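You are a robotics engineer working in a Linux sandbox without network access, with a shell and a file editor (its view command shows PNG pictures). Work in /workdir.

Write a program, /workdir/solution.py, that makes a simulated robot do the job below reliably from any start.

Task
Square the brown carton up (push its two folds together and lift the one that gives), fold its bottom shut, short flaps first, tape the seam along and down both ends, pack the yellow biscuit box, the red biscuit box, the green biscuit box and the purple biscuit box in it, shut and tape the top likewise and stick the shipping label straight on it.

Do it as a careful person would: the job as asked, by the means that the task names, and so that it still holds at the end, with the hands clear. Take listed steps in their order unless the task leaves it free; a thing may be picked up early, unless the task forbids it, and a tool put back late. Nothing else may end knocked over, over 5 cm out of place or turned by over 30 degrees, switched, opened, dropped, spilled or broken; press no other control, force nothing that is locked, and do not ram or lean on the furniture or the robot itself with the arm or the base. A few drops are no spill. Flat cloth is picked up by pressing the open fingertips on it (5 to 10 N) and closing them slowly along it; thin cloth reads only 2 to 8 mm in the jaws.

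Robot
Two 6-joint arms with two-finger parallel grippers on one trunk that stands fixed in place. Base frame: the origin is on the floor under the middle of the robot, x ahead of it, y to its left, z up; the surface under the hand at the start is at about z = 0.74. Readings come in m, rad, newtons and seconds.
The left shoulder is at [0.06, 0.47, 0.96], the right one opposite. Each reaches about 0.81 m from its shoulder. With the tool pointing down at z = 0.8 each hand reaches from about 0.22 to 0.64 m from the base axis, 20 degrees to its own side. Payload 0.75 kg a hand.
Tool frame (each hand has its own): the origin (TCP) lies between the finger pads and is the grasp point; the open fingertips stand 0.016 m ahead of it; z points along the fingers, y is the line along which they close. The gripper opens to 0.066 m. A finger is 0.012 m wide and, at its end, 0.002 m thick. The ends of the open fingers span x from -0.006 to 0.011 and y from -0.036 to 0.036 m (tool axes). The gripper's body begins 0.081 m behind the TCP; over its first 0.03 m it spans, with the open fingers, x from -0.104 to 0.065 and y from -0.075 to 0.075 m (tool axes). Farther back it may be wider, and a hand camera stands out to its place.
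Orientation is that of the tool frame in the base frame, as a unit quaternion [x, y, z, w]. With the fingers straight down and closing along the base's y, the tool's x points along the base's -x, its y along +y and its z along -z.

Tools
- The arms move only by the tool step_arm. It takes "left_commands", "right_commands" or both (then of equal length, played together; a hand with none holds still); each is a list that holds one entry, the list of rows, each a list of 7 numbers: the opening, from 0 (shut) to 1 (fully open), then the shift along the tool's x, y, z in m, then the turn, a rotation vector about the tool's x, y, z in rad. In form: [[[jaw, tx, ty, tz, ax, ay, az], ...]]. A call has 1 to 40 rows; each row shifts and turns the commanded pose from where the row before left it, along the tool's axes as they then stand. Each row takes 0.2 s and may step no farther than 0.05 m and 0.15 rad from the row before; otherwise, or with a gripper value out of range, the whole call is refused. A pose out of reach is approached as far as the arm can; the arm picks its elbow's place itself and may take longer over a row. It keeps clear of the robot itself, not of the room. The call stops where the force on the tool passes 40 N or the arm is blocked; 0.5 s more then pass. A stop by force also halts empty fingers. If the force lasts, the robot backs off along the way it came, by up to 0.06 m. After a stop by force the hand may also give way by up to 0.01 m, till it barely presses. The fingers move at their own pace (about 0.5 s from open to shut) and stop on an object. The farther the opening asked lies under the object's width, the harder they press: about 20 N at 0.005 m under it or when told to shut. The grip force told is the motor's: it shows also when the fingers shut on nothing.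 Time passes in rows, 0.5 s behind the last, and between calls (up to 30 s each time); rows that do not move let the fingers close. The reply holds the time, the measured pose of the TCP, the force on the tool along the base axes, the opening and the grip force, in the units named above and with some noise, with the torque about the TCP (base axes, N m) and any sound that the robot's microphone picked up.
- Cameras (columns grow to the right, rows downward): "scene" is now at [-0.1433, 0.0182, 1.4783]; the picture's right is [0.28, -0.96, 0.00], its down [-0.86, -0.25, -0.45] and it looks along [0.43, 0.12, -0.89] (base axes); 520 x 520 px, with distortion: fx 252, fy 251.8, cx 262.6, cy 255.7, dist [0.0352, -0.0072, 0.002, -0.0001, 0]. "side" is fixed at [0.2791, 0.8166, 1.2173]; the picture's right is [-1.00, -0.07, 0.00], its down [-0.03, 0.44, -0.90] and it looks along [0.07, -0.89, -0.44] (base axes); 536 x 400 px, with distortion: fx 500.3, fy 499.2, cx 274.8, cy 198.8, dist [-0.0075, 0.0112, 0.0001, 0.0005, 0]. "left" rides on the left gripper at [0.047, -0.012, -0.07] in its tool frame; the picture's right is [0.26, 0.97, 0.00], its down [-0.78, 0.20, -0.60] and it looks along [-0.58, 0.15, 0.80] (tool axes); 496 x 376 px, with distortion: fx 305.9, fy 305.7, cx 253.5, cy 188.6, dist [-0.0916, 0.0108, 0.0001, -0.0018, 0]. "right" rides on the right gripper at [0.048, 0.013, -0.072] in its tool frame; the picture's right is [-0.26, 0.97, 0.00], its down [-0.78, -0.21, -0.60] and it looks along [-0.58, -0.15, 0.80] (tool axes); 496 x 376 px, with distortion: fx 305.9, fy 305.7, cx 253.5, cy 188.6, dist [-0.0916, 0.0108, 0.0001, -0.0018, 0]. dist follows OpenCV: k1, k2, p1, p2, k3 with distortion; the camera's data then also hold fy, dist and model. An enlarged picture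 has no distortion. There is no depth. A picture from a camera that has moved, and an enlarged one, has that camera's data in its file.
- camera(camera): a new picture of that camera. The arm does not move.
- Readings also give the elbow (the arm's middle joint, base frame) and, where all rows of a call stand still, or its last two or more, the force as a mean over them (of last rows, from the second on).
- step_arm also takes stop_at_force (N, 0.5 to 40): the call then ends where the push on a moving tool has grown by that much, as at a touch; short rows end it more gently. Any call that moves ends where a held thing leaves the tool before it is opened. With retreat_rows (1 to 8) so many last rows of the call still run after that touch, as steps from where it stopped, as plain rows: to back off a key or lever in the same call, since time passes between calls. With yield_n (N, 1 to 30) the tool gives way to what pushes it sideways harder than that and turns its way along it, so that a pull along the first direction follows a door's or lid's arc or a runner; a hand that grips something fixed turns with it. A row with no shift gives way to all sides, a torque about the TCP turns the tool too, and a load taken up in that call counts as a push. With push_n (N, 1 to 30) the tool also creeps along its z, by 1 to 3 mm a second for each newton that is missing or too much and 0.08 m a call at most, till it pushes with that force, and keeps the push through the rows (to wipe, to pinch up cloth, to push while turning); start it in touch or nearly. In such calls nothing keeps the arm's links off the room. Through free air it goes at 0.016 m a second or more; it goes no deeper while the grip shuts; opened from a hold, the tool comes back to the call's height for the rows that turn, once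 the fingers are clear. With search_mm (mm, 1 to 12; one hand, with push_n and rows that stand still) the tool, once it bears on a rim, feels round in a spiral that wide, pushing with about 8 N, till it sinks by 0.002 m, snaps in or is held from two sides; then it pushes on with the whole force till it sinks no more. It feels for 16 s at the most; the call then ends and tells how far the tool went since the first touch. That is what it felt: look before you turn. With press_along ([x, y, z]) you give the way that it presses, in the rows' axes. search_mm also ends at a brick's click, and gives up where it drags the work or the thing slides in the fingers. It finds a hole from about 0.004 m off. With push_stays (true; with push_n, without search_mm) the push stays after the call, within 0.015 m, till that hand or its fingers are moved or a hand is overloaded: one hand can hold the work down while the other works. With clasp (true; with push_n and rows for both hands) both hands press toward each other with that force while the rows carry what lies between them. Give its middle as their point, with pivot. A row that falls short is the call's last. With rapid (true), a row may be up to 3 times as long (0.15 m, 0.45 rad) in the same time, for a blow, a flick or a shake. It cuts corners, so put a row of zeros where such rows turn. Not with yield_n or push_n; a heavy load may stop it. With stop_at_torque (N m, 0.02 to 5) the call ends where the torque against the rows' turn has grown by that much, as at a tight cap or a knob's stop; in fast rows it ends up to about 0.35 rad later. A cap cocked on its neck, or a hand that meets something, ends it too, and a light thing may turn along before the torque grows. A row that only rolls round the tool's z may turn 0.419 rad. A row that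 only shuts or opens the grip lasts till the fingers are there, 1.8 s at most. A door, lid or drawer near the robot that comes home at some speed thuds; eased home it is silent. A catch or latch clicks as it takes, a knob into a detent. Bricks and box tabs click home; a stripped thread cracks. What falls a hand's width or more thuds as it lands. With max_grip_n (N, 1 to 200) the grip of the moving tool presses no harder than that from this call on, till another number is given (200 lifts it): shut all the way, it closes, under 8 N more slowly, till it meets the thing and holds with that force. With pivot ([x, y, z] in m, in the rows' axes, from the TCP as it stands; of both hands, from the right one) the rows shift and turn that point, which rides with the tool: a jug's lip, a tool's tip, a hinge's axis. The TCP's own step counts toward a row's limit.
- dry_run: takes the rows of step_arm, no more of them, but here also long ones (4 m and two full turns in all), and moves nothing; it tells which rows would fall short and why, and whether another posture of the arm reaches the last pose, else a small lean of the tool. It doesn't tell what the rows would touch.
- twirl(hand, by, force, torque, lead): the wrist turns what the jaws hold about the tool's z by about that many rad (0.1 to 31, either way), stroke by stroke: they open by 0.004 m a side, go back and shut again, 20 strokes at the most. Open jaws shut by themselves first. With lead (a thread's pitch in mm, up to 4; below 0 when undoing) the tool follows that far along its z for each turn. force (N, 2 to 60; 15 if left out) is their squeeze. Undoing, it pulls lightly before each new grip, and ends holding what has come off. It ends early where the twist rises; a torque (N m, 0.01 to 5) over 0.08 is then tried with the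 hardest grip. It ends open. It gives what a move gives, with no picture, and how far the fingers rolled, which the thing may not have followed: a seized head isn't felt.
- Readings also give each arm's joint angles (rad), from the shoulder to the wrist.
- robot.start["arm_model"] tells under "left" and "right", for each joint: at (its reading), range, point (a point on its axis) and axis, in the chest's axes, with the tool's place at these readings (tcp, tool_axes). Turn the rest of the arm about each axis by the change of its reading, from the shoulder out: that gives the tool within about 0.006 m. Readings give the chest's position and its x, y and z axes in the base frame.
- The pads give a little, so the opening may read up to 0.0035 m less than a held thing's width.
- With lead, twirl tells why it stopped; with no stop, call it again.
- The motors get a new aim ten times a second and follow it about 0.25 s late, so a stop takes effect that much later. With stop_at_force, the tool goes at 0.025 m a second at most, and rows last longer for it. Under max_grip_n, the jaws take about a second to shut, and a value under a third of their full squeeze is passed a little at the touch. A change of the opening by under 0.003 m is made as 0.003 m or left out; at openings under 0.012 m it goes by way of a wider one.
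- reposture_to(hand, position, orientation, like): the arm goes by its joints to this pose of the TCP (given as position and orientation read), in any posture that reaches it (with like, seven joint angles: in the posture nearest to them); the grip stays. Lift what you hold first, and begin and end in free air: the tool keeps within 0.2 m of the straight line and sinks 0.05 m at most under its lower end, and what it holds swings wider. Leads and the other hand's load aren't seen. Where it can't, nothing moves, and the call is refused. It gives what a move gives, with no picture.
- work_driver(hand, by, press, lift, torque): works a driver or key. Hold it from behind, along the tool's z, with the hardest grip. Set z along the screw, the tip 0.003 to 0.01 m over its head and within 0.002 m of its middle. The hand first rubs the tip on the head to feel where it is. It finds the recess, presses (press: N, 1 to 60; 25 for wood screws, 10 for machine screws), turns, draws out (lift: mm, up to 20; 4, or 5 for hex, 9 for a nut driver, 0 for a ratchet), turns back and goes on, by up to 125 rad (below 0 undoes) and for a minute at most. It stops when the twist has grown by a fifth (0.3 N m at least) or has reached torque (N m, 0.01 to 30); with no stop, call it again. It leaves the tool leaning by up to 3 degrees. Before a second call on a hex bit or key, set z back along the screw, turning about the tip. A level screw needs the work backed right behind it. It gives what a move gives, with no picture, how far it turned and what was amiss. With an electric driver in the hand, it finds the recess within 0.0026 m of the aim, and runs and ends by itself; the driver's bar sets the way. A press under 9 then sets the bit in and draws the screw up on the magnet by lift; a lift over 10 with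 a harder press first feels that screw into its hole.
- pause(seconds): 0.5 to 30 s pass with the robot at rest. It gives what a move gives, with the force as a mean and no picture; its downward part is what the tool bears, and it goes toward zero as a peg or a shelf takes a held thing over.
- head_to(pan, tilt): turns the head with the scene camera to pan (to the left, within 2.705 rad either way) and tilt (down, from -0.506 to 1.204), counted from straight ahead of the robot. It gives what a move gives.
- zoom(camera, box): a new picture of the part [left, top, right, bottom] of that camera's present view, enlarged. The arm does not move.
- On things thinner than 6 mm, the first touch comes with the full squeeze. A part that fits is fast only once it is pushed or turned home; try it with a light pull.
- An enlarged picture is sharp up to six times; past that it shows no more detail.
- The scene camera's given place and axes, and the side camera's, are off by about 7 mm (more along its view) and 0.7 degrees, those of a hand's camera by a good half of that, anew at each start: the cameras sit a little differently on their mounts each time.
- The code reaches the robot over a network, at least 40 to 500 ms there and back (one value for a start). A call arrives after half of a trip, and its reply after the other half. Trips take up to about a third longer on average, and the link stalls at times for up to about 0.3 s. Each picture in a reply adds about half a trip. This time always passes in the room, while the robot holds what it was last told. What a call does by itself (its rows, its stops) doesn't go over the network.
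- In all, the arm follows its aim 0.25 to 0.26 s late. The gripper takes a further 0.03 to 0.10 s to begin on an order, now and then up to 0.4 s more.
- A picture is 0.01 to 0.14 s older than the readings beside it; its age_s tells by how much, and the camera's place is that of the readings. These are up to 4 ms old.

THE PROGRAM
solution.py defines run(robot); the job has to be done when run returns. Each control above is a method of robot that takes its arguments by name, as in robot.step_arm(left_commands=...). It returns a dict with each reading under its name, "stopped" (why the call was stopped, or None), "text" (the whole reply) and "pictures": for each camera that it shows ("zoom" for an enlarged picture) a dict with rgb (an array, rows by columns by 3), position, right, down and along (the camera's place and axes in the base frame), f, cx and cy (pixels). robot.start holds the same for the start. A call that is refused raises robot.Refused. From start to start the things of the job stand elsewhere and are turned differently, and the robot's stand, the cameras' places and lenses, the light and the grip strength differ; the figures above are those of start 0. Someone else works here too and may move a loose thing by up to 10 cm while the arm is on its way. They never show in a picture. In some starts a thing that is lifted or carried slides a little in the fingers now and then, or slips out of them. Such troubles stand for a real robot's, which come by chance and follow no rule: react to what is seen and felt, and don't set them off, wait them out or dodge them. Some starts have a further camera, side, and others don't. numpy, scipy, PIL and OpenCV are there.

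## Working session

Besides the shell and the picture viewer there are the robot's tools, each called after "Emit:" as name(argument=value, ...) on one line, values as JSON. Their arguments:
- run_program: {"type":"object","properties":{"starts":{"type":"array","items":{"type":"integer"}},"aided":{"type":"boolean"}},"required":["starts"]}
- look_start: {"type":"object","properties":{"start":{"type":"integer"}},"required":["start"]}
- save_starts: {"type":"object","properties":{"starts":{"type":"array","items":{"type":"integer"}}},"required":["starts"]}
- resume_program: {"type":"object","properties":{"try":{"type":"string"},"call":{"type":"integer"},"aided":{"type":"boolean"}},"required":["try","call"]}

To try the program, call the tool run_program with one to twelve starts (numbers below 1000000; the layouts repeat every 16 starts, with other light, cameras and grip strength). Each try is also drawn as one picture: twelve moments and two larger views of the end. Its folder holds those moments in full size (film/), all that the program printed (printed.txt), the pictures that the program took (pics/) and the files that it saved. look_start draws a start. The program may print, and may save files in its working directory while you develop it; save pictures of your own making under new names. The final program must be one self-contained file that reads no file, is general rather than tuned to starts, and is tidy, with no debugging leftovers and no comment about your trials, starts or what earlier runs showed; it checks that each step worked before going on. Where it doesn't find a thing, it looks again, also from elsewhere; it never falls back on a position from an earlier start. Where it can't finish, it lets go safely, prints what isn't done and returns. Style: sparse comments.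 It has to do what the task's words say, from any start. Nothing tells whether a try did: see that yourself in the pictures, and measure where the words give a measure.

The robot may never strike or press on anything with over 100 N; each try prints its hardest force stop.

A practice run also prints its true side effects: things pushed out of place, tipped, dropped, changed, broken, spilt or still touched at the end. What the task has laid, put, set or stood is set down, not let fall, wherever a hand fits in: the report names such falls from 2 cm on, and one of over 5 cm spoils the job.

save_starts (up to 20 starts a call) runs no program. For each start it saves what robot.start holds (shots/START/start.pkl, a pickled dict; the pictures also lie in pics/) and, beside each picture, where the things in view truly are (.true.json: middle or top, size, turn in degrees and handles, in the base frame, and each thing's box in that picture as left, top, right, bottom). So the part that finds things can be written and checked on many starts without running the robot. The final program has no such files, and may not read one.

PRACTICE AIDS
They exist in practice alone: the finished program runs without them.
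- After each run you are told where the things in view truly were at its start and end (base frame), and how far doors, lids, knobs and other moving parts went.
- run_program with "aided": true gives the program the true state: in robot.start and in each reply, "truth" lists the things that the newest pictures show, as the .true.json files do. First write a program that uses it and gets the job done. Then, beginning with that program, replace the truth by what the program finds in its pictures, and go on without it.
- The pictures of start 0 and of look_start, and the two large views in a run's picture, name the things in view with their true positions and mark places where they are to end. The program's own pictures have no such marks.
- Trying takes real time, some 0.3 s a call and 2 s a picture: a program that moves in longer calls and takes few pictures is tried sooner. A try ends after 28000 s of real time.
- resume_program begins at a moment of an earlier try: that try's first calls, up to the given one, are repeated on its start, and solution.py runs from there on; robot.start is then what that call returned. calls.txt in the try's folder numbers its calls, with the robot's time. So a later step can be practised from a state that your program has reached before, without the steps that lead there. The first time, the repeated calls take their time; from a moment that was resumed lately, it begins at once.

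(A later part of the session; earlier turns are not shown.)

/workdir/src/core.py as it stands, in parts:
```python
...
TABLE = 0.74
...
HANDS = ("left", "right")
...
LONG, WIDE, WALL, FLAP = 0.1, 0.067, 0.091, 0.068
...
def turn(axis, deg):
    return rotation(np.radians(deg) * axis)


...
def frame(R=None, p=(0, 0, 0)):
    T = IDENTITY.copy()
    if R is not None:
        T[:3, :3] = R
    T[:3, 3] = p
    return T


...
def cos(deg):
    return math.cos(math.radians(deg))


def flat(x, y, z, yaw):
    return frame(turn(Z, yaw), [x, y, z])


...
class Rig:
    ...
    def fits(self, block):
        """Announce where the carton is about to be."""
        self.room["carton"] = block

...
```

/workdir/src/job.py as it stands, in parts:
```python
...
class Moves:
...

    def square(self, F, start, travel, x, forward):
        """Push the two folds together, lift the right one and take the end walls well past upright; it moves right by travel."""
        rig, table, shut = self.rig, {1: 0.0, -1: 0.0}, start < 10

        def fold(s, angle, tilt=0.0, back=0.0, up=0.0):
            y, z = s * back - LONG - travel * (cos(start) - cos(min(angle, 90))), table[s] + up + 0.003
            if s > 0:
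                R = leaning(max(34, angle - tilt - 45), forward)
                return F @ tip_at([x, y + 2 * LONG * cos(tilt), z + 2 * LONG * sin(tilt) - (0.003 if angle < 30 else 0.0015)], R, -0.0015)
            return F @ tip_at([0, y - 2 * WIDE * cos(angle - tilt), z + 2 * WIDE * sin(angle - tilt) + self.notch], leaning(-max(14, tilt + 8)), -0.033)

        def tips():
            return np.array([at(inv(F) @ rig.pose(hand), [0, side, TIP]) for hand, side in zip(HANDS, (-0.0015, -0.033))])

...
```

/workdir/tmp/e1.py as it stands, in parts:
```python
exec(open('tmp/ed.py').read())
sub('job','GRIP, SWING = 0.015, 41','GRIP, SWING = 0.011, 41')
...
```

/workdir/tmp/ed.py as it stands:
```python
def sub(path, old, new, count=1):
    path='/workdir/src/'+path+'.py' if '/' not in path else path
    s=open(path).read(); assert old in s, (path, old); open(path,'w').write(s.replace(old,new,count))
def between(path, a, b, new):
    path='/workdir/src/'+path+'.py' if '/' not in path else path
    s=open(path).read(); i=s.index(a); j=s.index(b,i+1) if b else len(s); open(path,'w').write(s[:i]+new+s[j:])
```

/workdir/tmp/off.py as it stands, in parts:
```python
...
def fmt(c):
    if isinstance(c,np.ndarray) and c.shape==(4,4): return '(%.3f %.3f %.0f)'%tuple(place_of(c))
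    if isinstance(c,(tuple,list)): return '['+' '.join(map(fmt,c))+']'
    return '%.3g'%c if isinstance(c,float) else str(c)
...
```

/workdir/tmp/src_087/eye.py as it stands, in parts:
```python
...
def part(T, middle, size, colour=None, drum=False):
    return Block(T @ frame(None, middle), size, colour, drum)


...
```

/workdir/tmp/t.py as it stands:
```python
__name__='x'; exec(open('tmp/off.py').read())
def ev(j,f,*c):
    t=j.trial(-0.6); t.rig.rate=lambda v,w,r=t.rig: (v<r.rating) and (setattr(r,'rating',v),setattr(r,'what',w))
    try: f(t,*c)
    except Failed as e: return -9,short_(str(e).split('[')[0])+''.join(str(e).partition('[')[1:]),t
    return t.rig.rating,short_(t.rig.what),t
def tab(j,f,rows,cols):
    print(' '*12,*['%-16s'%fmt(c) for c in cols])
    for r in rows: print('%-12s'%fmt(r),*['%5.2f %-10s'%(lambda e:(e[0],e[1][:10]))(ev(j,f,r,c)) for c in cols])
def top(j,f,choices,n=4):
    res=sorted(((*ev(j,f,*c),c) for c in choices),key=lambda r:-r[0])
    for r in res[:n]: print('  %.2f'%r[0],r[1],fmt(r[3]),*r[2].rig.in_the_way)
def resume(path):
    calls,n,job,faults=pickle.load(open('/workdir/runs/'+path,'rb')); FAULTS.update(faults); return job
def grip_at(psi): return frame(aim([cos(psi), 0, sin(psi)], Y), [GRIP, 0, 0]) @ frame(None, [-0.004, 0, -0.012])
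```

View /workdir/tmp/m.png

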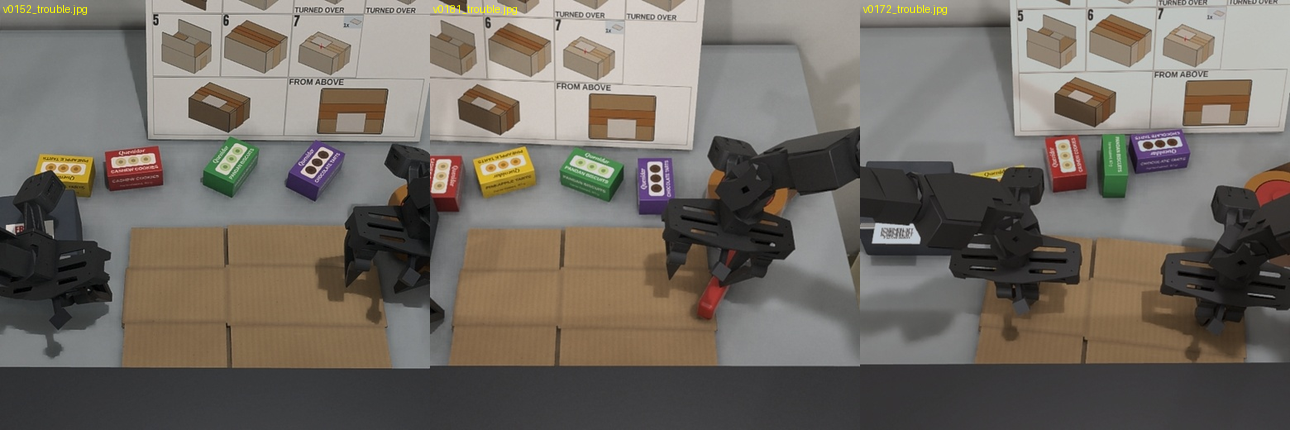

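```bash
cd /workdir && python3 - <<'E'
exec(open('tmp/ed.py').read())
sub('job','def square(self, F, start, travel, x, forward):','def square(self, F, start, travel, x, forward, spin):')
sub('job','(0.003 if angle < 30 else 0.0015)], R, -0.0015)','(0.003 if angle < 30 else 0.0015)], R, -0.0015) @ frame(turn(Z, spin))')
sub('job','zip(HANDS, (-0.0015, -0.033))])','zip(HANDS, (-0.0015 * cos(spin), -0.033))])')
E
cat > tmp/a.py <<'E'
exec(open('tmp/t.py').read())
for s,y in ((6,-0.022),(6,-0.04),(1,None),(0,0.1)):
    j=resume(f'087_start{s}/cp1.pkl'); j.notch=0; j.next=None; r=j.rig.room
    if y is None: y=j.C[1,3]
    print(s,'F',fmt(j.C),'label',fmt(r['label'].T),'G',fmt(j.G),'y',y)
    tab(j,lambda t,r,c: t.square(flat(0.32,y,TABLE,0),2,r,*c),(0.06,0.09,0.12),((0,0,0),(-0.025,15,0),(-0.025,28,0),(0,0,180),(-0.025,0,180),(-0.025,-10,180),(-0.025,10,180)))
E
python3 tmp/a.py
```

```text
6 F (0.367 -0.024 -24) label (0.343 0.192 8) G (0.296 -0.351 -1) y -0.022
             [0 0 0]          [-0.025 15 0]    [-0.025 28 0]    [0 0 180]        [-0.025 0 180]   [-0.025 -10 180] [-0.025 10 180] 
0.06         -1.62 L/feeder   -0.01 L/label     0.19 L/label    -1.81 L/feeder   -1.62 L/feeder   -2.37 L/feeder   -0.92 L/feeder  
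0.09         -1.62 L/feeder   -0.01 L/label     0.29 L/label    -1.81 L/feeder   -1.62 L/feeder   -2.37 L/feeder   -0.92 L/feeder  
0.12         -1.62 L/feeder   -9.00 L!reach[ 0  0.29 L/label    -1.81 L/feeder   -1.62 L/feeder   -2.37 L/feeder   -0.92 L/feeder  
6 F (0.367 -0.024 -24) label (0.343 0.192 8) G (0.296 -0.351 -1) y -0.04
             [0 0 0]          [-0.025 15 0]    [-0.025 28 0]    [0 0 180]        [-0.025 0 180]   [-0.025 -10 180] [-0.025 10 180] 
0.06         -1.41 L/feeder   -0.01 L/label    -9.00 L!followit -1.41 L/feeder   -1.05 L/feeder   -1.47 L/feeder   -0.78 L/feeder  
0.09         -1.41 L/feeder   -0.10 Ljoints    -9.00 L!followit -1.41 L/feeder   -1.05 L/feeder   -1.47 L/feeder   -0.78 L/feeder  
0.12         -1.41 L/feeder   -9.00 L!reach[ 0 -9.00 L!followit -1.41 L/feeder   -1.05 L/feeder   -1.47 L/feeder   -0.78 L/feeder  
1 F (0.297 -0.025 -8) label (0.399 0.187 -1) G (0.309 -0.343 -2) y -0.0248078765775298
             [0 0 0]          [-0.025 15 0]    [-0.025 28 0]    [0 0 180]        [-0.025 0 180]   [-0.025 -10 180] [-0.025 10 180] 
0.06         -0.22 L/feeder    0.72 Ljoints    -9.00 L!reach[0. -0.47 L/feeder   -0.02 L/label     0.08 L/label    -0.24 L/deck    
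0.09         -0.22 L/feeder    0.24 Ljoints    -9.00 L!reach[ 0 -0.46 L/feeder   -0.02 L/label     0.08 L/label    -0.24 L/deck    
0.12         -0.22 L/feeder   -9.00 L!reach[ 0 -9.00 L!reach[ 0 -0.46 L/feeder   -0.02 L/label     0.08 L/label    -0.24 L/deck    
0 F (0.252 0.016 -12) label (0.361 0.313 -1) G (0.279 -0.250 6) y 0.1
             [0 0 0]          [-0.025 15 0]    [-0.025 28 0]    [0 0 180]        [-0.025 0 180]   [-0.025 -10 180] [-0.025 10 180] 
0.06         -0.48 L/feeder    0.37 L/label     0.85 R/roll     -1.62 L/feeder   -1.54 L/feeder   -2.27 L/feeder   -0.65 L/feeder  
0.09         -0.48 L/feeder    0.37 L/label     0.85 R/roll     -1.62 L/feeder   -1.54 L/feeder   -2.27 L/feeder   -0.64 L/feeder  
0.12         -0.48 L/feeder    0.37 L/label     0.85 R/roll     -1.62 L/feeder   -1.54 L/feeder   -2.27 L/feeder   -0.65 L/feeder  
```

```bash
cd /workdir && python3 - <<'E'
exec(open('tmp/ed.py').read())
sub('job','def square(self, F, start, travel, x, forward, spin):','def square(self, F, start, travel, x, forward):')
sub('job',' @ frame(turn(Z, spin))','')
sub('job','-0.0015 * cos(spin)','-0.0015')
E
cat > tmp/a.py <<'E'
exec(open('tmp/t.py').read())
for s,ys in ((6,(-0.035,-0.025,-0.015,0)),(1,(-0.03,-0.02,-0.01,0)),(0,(0.1,0.115,0.125))):
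    j=resume(f'087_start{s}/cp1.pkl'); j.notch=0; j.next=None; r=j.rig.room
    def go(t,x,y,yaw,*c):
        F=flat(x,y,TABLE,yaw); t.rig.fits(part(F, [0, -WIDE, 0.005], [0.227, 0.325, 0.01])); t.square(F,2,*c)
    print(s); top(j,go,list(product((0.308,0.32,0.335),ys,(-6,0,6,10),(0.06,0.09),(-0.025,-0.035),(15,21,27))),7)
E
python3 tmp/a.py
```

```text
6
  0.49 L/deck [0.32 -0.015 0 0.06 -0.035 27]
  0.49 L/deck [0.32 -0.015 0 0.09 -0.035 27]
  0.49 L/deck [0.32 0 0 0.09 -0.035 27]
  0.49 L/deck [0.32 -0.025 0 0.06 -0.035 27]
  0.49 L/deck [0.32 -0.025 0 0.09 -0.035 27]
  0.39 L/deck [0.308 -0.015 0 0.06 -0.025 27]
  0.39 L/deck [0.308 -0.015 0 0.09 -0.025 27]
1
  1.00  [0.308 0 0 0.06 -0.025 15] green
  1.00  [0.32 -0.02 -6 0.06 -0.025 21]
  1.00  [0.32 -0.02 -6 0.06 -0.025 27]
  1.00  [0.32 -0.02 -6 0.06 -0.035 21]
  1.00  [0.32 -0.02 -6 0.06 -0.035 27]
  1.00  [0.32 -0.02 -6 0.09 -0.025 27]
  1.00  [0.32 -0.01 -6 0.06 -0.025 21]
0
  0.99 L/deck [0.32 0.115 0 0.09 -0.025 27] red purple
  0.99 L/deck [0.32 0.125 0 0.09 -0.025 27] red purple
  0.88 L/label [0.335 0.125 0 0.09 -0.035 27] red purple
  0.88 L/label [0.32 0.115 0 0.06 -0.025 27] red purple
  0.88 L/deck [0.32 0.125 0 0.06 -0.035 21] red purple
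  0.88 L/deck [0.32 0.125 0 0.09 -0.035 21] red purple
  0.88 L/deck [0.32 0.115 0 0.06 -0.035 21] red purple
```

```bash
cd /workdir && wc -l src/*.py && grep -n "def \|^class " src/plan.py
```

```text
   394 src/core.py
   138 src/dev.py
    36 src/exp.py
   162 src/eye.py
   643 src/job.py
   361 src/plan.py
   215 src/room.py
   427 src/sight.py
  2376 total
3:def apart(A, B):
8:class Job(Moves):
11:    def __init__(self, rig, sight):
15:    def prepare(self):
34:    def survey(self):
42:    def look(self, C=None, *flaps):
46:    def find_gun(self):
53:    def watch(self):
63:    def recover(self):
88:    def around(self, *but):
91:    def make_room(self, *work):
103:    def set_aside(self, name, carton):
124:    def square_up(self):
125:        def open_up(job, F):
132:        def bring(job, goal):
136:        def rehearse(job, goal):
159:    def stand_up(self, bottom, places, then=None):
161:        def stand(job, C, pitch):
166:        def rehearse(job, C, pitch):
177:    def bottom_up(self):
181:    def fold(self):
183:        def fold_long(job, D):
190:        def rehearse(job, D):
213:    def tape(self):
214:        def press_and_tack(job, pitch, yaw):
220:        def pin_and_strip(job, pitch, yaw):
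239:    def put_gun_back(self):
243:    def tip_over(self):
244:        def tip(job, D, pitch):
253:        def rehearse(job, D, pitch):
265:    def top_up(self):
266:        def reach_boxes(job):
273:    def open_wide(self):
281:    def pack(self):
282:        def awkwardness(way):
306:    def stick_label(self):
307:        def stick(job, goal, pitch, yaw):
312:        def stuck():
336:def run(robot):
341:def carry_out(job, first):
```

```bash
cd /workdir && cat src/plan.py
```

```text
def apart(A, B):
    """The distance between two places of the carton, a degree counting as two millimetres."""
    return np.linalg.norm((A - B)[:2, 3]) + 0.002 * abs(wrap(yaw_of(A) - yaw_of(B)))


class Job(Moves):
    """The steps of the job; each looks first, so it can be begun again after a mishap."""

    def __init__(self, rig, sight):
        super().__init__(rig, sight)
        self.C, self.next, self.flaps, self.packed, self.needed, self.stack = None, None, OPEN, set(), [], 0.038

    def prepare(self):
        """Find the things, and use them to measure the true geometry of both arms."""
        rig, sight = self.rig, self.sight
        rig.room["unknown"] = Block(flat(0.45, 0, TABLE + 0.04, 0), [0.55, 1.4, 0.08])
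        self.jaws(1.0, rest=0)
        self.rig.park()
        sight.align_head()
        self.survey()
        del rig.room["unknown"]
        before, middle, shots = dict(sight.seen), at(self.C, [0.09, -0.05, 0.01]), {}
        for hand, s in SIGNS:
            shots[hand] = [sight.shoot(hand, q) for q in sight.lookouts(hand, middle + 0.04 * s * Y)]
            self.rig.park(hand)
        self.survey()
        things = [b for name, parts in sight.seen.items() for a, b in zip(before[name], parts) if apart(a.T, b.T) < 0.01]
        for hand, arm in rig.arms.items():
            sight.align_hand(hand, shots[hand], things, middle)
            arm.goal = pose_for(hand, arm.q)

    def survey(self):
        self.G = self.sight.gun()
        self.sight.label()
        for name in BISCUITS:
            self.sight.biscuit(name)
        self.C, _ = self.sight.unsquared(self.C)
        self.sight.surroundings()

    def look(self, C=None, *flaps):
        self.C, self.flaps = self.sight.standing(self.C if C is None else C, *flaps or [self.flaps])
        return self.C

    def find_gun(self):
        """Where the gun lies; if it has been moved, so is, for the most part, the place where it belongs."""
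        left_at, G = self.sight.seen.get("gun"), self.sight.gun()
        if left_at and apart(left_at[0].T, G) > 0.03:
            self.G = blend(self.G, G, 0.65)
        return G

    def watch(self):
        """Look for the things again that are no longer where they were."""
        finders = {name: partial(self.sight.biscuit, name) for name in BISCUITS} | {"gun": self.find_gun, "feeder": self.sight.label}
        for name, find in finders.items():
            try:
                self.sight.confirm(name, 0.012)
            except (Failed, KeyError):
                with suppress(Failed):
                    find()

    def recover(self):
        """After a mishap: stop pushing, put down what is still held and take the hands away."""
        rig = self.rig
        with suppress(Failed):
            rig.move(push=dict.fromkeys(HANDS, 0 * Z), rest=2)
        for hand, arm in rig.arms.items():
            if rig.opening(hand) < 0.012 or arm.jaw > 0:
                rig.load[hand] = []
            with suppress(Failed):
                if not rig.load[hand]:
                    rig.go(hand, jaw=np.clip((rig.opening(hand) + 0.015) / 0.066, 0.3, 1), rest=2)
        for hand in HANDS:
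            back = -rig.goal(hand)[:3, 2] * (not rig.load[hand])
            for away in (0.02 * Z + 0.05 * back, 0.05 * Z):
                with suppress(Failed):
                    rig.go(hand, shifted(rig.goal(hand), away), speed=0.08)
        for hand in 2 * sorted(HANDS, key=lambda h: not rig.load[h]):
            with suppress(Failed):
                if rig.load[hand] and rig.load[hand][0].colour:
                    self.put_down(hand, self.taken_at)
                elif rig.load[hand]:
                    rig.enter(hand, carrying(SWING))
                    self.put_gun_back()
                rig.park(hand)

    def around(self, *but):
        return [block for name, block in self.rig.room.items() if name not in but]

    def make_room(self, *work):
        """Think the work through, and set aside the boxes that stand in its way."""
        for _ in BISCUITS:
            trial = self.trial(self.rig.floor)
            for step in work:
                step(trial)
            self.needed = self.needed + trial.rig.swept
            if not trial.rig.in_the_way:
                return
            for name in sorted(trial.rig.in_the_way):
                self.set_aside(name, trial.rig.room["carton"])

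    def set_aside(self, name, carton):
        """Move a box to the nearest free place from which it can be packed into carton."""
        box, others, needed = self.sight.biscuit(name), self.around(name), np.vstack(self.needed)
        ways, fixed = list(islice(grips(box, others, FETCHING), 6)), self.around(*BISCUITS)
        places = ranked(lambda x, y, yaw: np.hypot(x - box.T[0, 3], y - box.T[1, 3]) + 0.001 * abs(yaw),
                        steps(0.24, 0.6, 0.01), steps(-0.3, 0.36, 0.01), (0, -30, 30, -60, 60, 90))
        for x, y, yaw in places:
            there = Block(flat(x, y, box.T[2, 3], yaw), 2 * box.half, name)
            if gap(there.points(), others, False) > 0.01 and there.gap(needed) > 0.012 and any(grips(there, fixed + [carton], PACKING[:24])):
                for (hand, grip), end in product(ways, (0, 180)):
                    T = there.T @ frame(turn(Z, end)) @ inv(hold(grip))
                    if has_room(hand, T, others):
                        self.note("aside", name, hand, x, y, yaw)
                        self.pick(name, hand, grip)
                        self.put_down(hand, T)
                        self.sight.last[name][:3] = x, y, yaw
                        self.rig.park(hand)
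                        self.sight.biscuit(name)
                        return
        raise Failed(f"there is no free place for the {name} box")

    def square_up(self):
        def open_up(job, F):
            job.rig.fits(part(F, [0, -WIDE * cos(angle), 0.005], [0.227, 0.191 + 0.134 * cos(angle), 0.01]))
            usual = np.clip(F[1, 3] + 0.1, 0.02, 0.12)
            ways = ranked(lambda travel, hand: abs(travel - usual) + abs(hand[0]) + 0.002 * hand[1],
                          (0.03, 0.06, 0.09, 0.12), ((0, 0), (-0.025, 0), (-0.025, 15), (-0.025, 28)))
            job.C = job.perform(Job.square, [(F, angle, travel, *hand) for travel, hand in ways])

        def bring(job, goal):
            job.perform(Job.drag, [(F, goal, x, bulge) for bulge in (0, 0.015, 0.03, -0.015) for x in (0, 0.03, 0.06, 0.09) if at(F, [x, -WIDE, 0])[0] > 0.26])
            job.rig.park()

        def rehearse(job, goal):
            open_up(job, goal)
            if apart(goal, F) > 0.01:
                bring(job, goal)
            job.bottom_up()

        F, angle = self.sight.unsquared(self.C)
        if angle < 10:
            goals = [flat(x, F[1, 3] + dy, TABLE, yaw) for x, dy, yaw in product((0.335, 0.32, 0.35, 0.308), steps(-0.06, 0.09, 0.01), (0, -6))]
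            goals.sort(key=lambda T: apart(T, F) + 2 * abs(T[0, 3] - 0.335) + 0.004 * abs(yaw_of(T)))
            goal, = self.choose(rehearse, [(T,) for T in [F] * bool(abs(yaw_of(F)) < 9 and 0.3 < F[0, 3] < 0.36) + goals])
            for _ in range(3):
                if apart(goal, F) > 0.01:
                    bring(self, goal)
                    F, angle = self.sight.unsquared(goal)
                    self.watch()
        self.C = F
        if angle < 74:
            open_up(self, F)
            self.C, angle = self.sight.unsquared(self.C, 85)
        if angle < 74:
            raise Failed("the carton did not stay open")

    def stand_up(self, bottom, places, then=None):
        """Stand the lying carton at the first place that leaves room for what follows."""
        def stand(job, C, pitch):
            job.next = C
            job.stand(lying_frame(F, angle), C, pitch)
            job.look(C, OPEN)

        def rehearse(job, C, pitch):
            stand(job, C, pitch)
            if then:
                then(job)

        if self.next is not None and self.sight.has_become(standing_parts(self.next)):
            self.look(self.next, OPEN)
        else:
            F, angle = self.sight.lying(self.C, 85, bottom)
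            stand(self, *self.choose(rehearse, [(C, pitch) for C in places for pitch in (41, 35)]))

    def bottom_up(self):
        places = ranked(lambda x, y: abs(x - 0.305) + abs(y + 0.025), (0.29, 0.305, 0.32), steps(-0.085, 0.02, 0.015))
        self.stand_up(OPEN, [flat(x, y, UPSIDE_DOWN, 0) for x, y in places])

    def fold(self):
        """Fold the upper flaps, short ones first, and leave the carton where it can be taped."""
        def fold_long(job, D):
            middles = [D] + [flat(x, y, C[2, 3], yaw) for x, y, yaw in ranked(
                lambda x, y, yaw: abs(y - D[1, 3]) - 0.002 * yaw, (0.35,), steps(-0.1, 0.1, 0.025), (20, 5))]
            job.perform(Job.long_flaps, [(C, bent, middle, D) for middle in middles])
            job.rig.park()
            job.look(D, (45, 85, 45, 85))

        def rehearse(job, D):
            job.C = D
            job.tape()
            fold_long(job, D)

        far, _, near, _ = self.flaps
        self.look(None, self.flaps, (far, 85, near, 85), (0, 85, 0, 85), (45, 85, 45, 85))
        for _ in range(4):
            if min(self.flaps[1::2]) > 76:
                break
            self.short_flaps(self.C)
            self.rig.park()
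            self.look(None, (far, 85, near, 85), (far, 0, near, 85), (far, 85, near, 0))
        else:
            raise Failed("the short flaps spring back")
        C, bent = self.C, {s: angle * (abs(angle) > 8) for s, angle in zip((-1, 1), self.flaps[::2])}
        usual = 0.37 if C[2, 3] < UPSIDE_DOWN else 0.32
        places = ranked(lambda x, y, yaw: abs(x - usual) + abs(y + 0.03) + 0.002 * abs(yaw - 30),
                        usual + steps(-0.012, 0.024, 0.012), steps(-0.075, 0.015, 0.015), (30, 24, 36))
        fold_long(self, *self.choose(rehearse, [(flat(x, y, C[2, 3], yaw),) for x, y, yaw in places[:30]]))
        if min(self.flaps[::2]) < 28:
            raise Failed("the long flaps did not fold")

    def tape(self):
        def press_and_tack(job, pitch, yaw):
            job.press_shut(C, pitch, yaw)
            job.look(None, SHUT)
            job.take_gun(G)
            job.tack(job.C)

        def pin_and_strip(job, pitch, yaw):
            job.hold_aside(job.C, pitch, yaw)
            for _ in range(3):
                if job.strip(job.look()):
                    break

        C, G = self.look(None, self.flaps, (45, 85, 45, 85), (70, 85, 70, 85)), self.find_gun()
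        self.perform(press_and_tack, ranked(lambda pitch, yaw: abs(pitch - 32) + 0.5 * abs(yaw), (35, 28, 42, 23), (0, 8, -8, 15, -15, 25, -25)))
        self.perform(pin_and_strip, [(pitch, yaw) for pitch in (36, 30, 42) for yaw in (70, 55, 85)])
        self.put_gun_back()
        self.lift_off("left")
        self.rig.park()
        self.sight.gun()
        self.look()
        if min(self.flaps[::2]) < 80:
            raise Failed("the tape does not hold the flaps")
        for place in self.sight.untaped(self.C):
            raise Failed(f"the {place} is not taped")

    def put_gun_back(self):
        middle = at(self.G, [0.093, 0, 0])
        self.perform(Job.return_gun, [(motion(middle, -0.015, 0, 0, 0, 0, yaw) @ self.G,) for yaw in (0, -5, -10, 5, -15)])

    def tip_over(self):
        def tip(job, D, pitch):
            job.slide(C, D)
            job.rig.park()
            job.C = job.look(D)
            job.next = flat(0.335, job.C[1, 3], TABLE, yaw_of(job.C))
            job.lay_down(job.C, 0.335, pitch)
            job.rig.park()
            job.C, _ = job.sight.lying(job.next, 90, SHUT)

        def rehearse(job, D, pitch):
            tip(job, D, pitch)
            job.top_up()

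        if self.next is not None and self.sight.has_become(lying_parts(*place_of(self.next), 90, SHUT)):
            self.C, _ = self.sight.lying(self.next, 90, SHUT)
        else:
            C = self.look()
            places = ranked(lambda x, y, yaw, pitch: abs(x - 0.335) + abs(y + 0.01) + 0.004 * abs(yaw) + 0.01 * pitch,
                            (0.335, 0.32), steps(-0.13, 0.11, 0.02), (0, -8, 8), (6, 10))
            tip(self, *self.choose(rehearse, [(flat(x, y, C[2, 3], yaw), pitch) for x, y, yaw, pitch in places]))

    def top_up(self):
        def reach_boxes(job):
            job.open_wide()
            job.rig.in_the_way |= {name for name, box in job.rig.room.items() if name in BISCUITS and not any(grips(box, job.around(*BISCUITS), FETCHING))}

        places = ranked(lambda x, y: abs(x - 0.275) + abs(y + 0.015), (0.275, 0.29), steps(-0.06, 0.03, 0.015))
        self.stand_up(SHUT, [flat(x, y, RIGHT_WAY_UP, 0) for x, y in places], reach_boxes)

    def open_wide(self):
        self.look(None, OPEN, FLARED)
        if self.flaps[0] > -20:
            self.flare(self.C, -self.flaps[0])
            self.look(None, FLARED, OPEN)
        if self.flaps[0] > -20:
            raise Failed("the far flap springs back")

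    def pack(self):
        def awkwardness(way):
            return np.abs(np.abs(way[2][:3, 2]) - [sin(18), 0, cos(18)]).sum()

        self.needed = [np.zeros((1, 3))]
        for _ in range(3 * len(BISCUITS)):
            C = self.look()
            self.packed = self.packed | self.sight.contents(C)
            if len(self.packed) == len(BISCUITS):
                return
            boxes = {name: self.sight.biscuit(name) for name in BISCUITS if name not in self.packed}
            ways = [(name, *way) for name, box in boxes.items() for way in islice(grips(box, self.around(name), PACKING), 1)]
            if not ways:
                self.set_aside(max(boxes, key=lambda name: any(grips(boxes[name], self.around(name), FETCHING))), self.rig.room["carton"])
                continue
            name, hand, grip = min(ways, key=awkwardness)
            self.note("packing", name, hand, np.round(grip[:3, 2], 2))
            self.pick(name, hand, grip)
            slot = len(self.packed)
            if slot == 1:
                self.stack = 0.005 + 2 * boxes[name].half[2]
            self.perform(Job.put_in, [(hand, C, SLOTS[slot], self.stack if slot == 3 else 0.0065, lean) for lean in (18, 22, 14)])
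            self.rig.park(hand)
        raise Failed("the boxes do not stay in the carton")

    def stick_label(self):
        def stick(job, goal, pitch, yaw):
            job.peel(L, pitch, yaw)
            job.lay_label(goal, pitch, yaw)
            job.rig.park()

        def stuck():
            return [goal for goal in goals if self.sight.whiteness(goal, *LABEL[:2]) > 0.25]

        C = self.look()
        goals = [C @ flat(x, 0, 0.003, -90) for x in (-0.033, 0.033)]
        if not stuck():
            L = self.sight.label()
            ways = ranked(lambda side, pitch, yaw: 6.6 * side + abs(pitch - 30) + abs(yaw), (0, 1), (30, 24, 36, 42), steps(-60, 30, 15))
            self.perform(stick, [(goals[side], pitch, yaw) for side, pitch, yaw in ways])
        C = self.look()
        for goal in stuck()[:1]:
            del self.sight.seen["carton"]
            if abs(wrap(yaw_of(self.sight.loose_label(goal, (0.008, 0.008, 8))) - yaw_of(C) + 90)) > 8:
                print("Not done: the label is stuck on crookedly.")
            return
        raise Failed("the label is not on the carton")


SLOTS = (0.053,), (-0.016, 0.02, 0.007), (-0.054,), (0.003,)
WORK = {"finding the things": Job.prepare, "squaring the carton": Job.square_up, "standing it bottom up": Job.bottom_up, "folding the bottom": Job.fold,
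        "taping the bottom": Job.tape, "tipping it over": Job.tip_over, "standing it top up": Job.top_up, "opening it wide": Job.open_wide,
        "packing the boxes": Job.pack, "folding the top": Job.fold, "taping the top": Job.tape, "sticking the label on": Job.stick_label}


def run(robot):
    rig = Rig(robot)
    carry_out(Job(rig, Sight(rig)), 0)


def carry_out(job, first):
    names, work = list(WORK), list(WORK.values())
    packing = work.index(Job.pack)
    for n in range(first, len(work)):
        job.next = None
        for attempt in range(5):
            job.note("step", n, attempt)
            try:
                if 0 < n < packing:
                    job.watch()
                    job.make_room(*work[n:packing if n == 1 else n + 1])
                work[n](job)
                break
            except (Failed, job.rig.robot.Refused) as trouble:
                why = str(trouble)
                job.note("trouble", trouble)
                job.recover()
        else:
            print(f"Stopped because {why}. Not done: {', '.join(names[n:])}.")
            return
    print("Done.")
```

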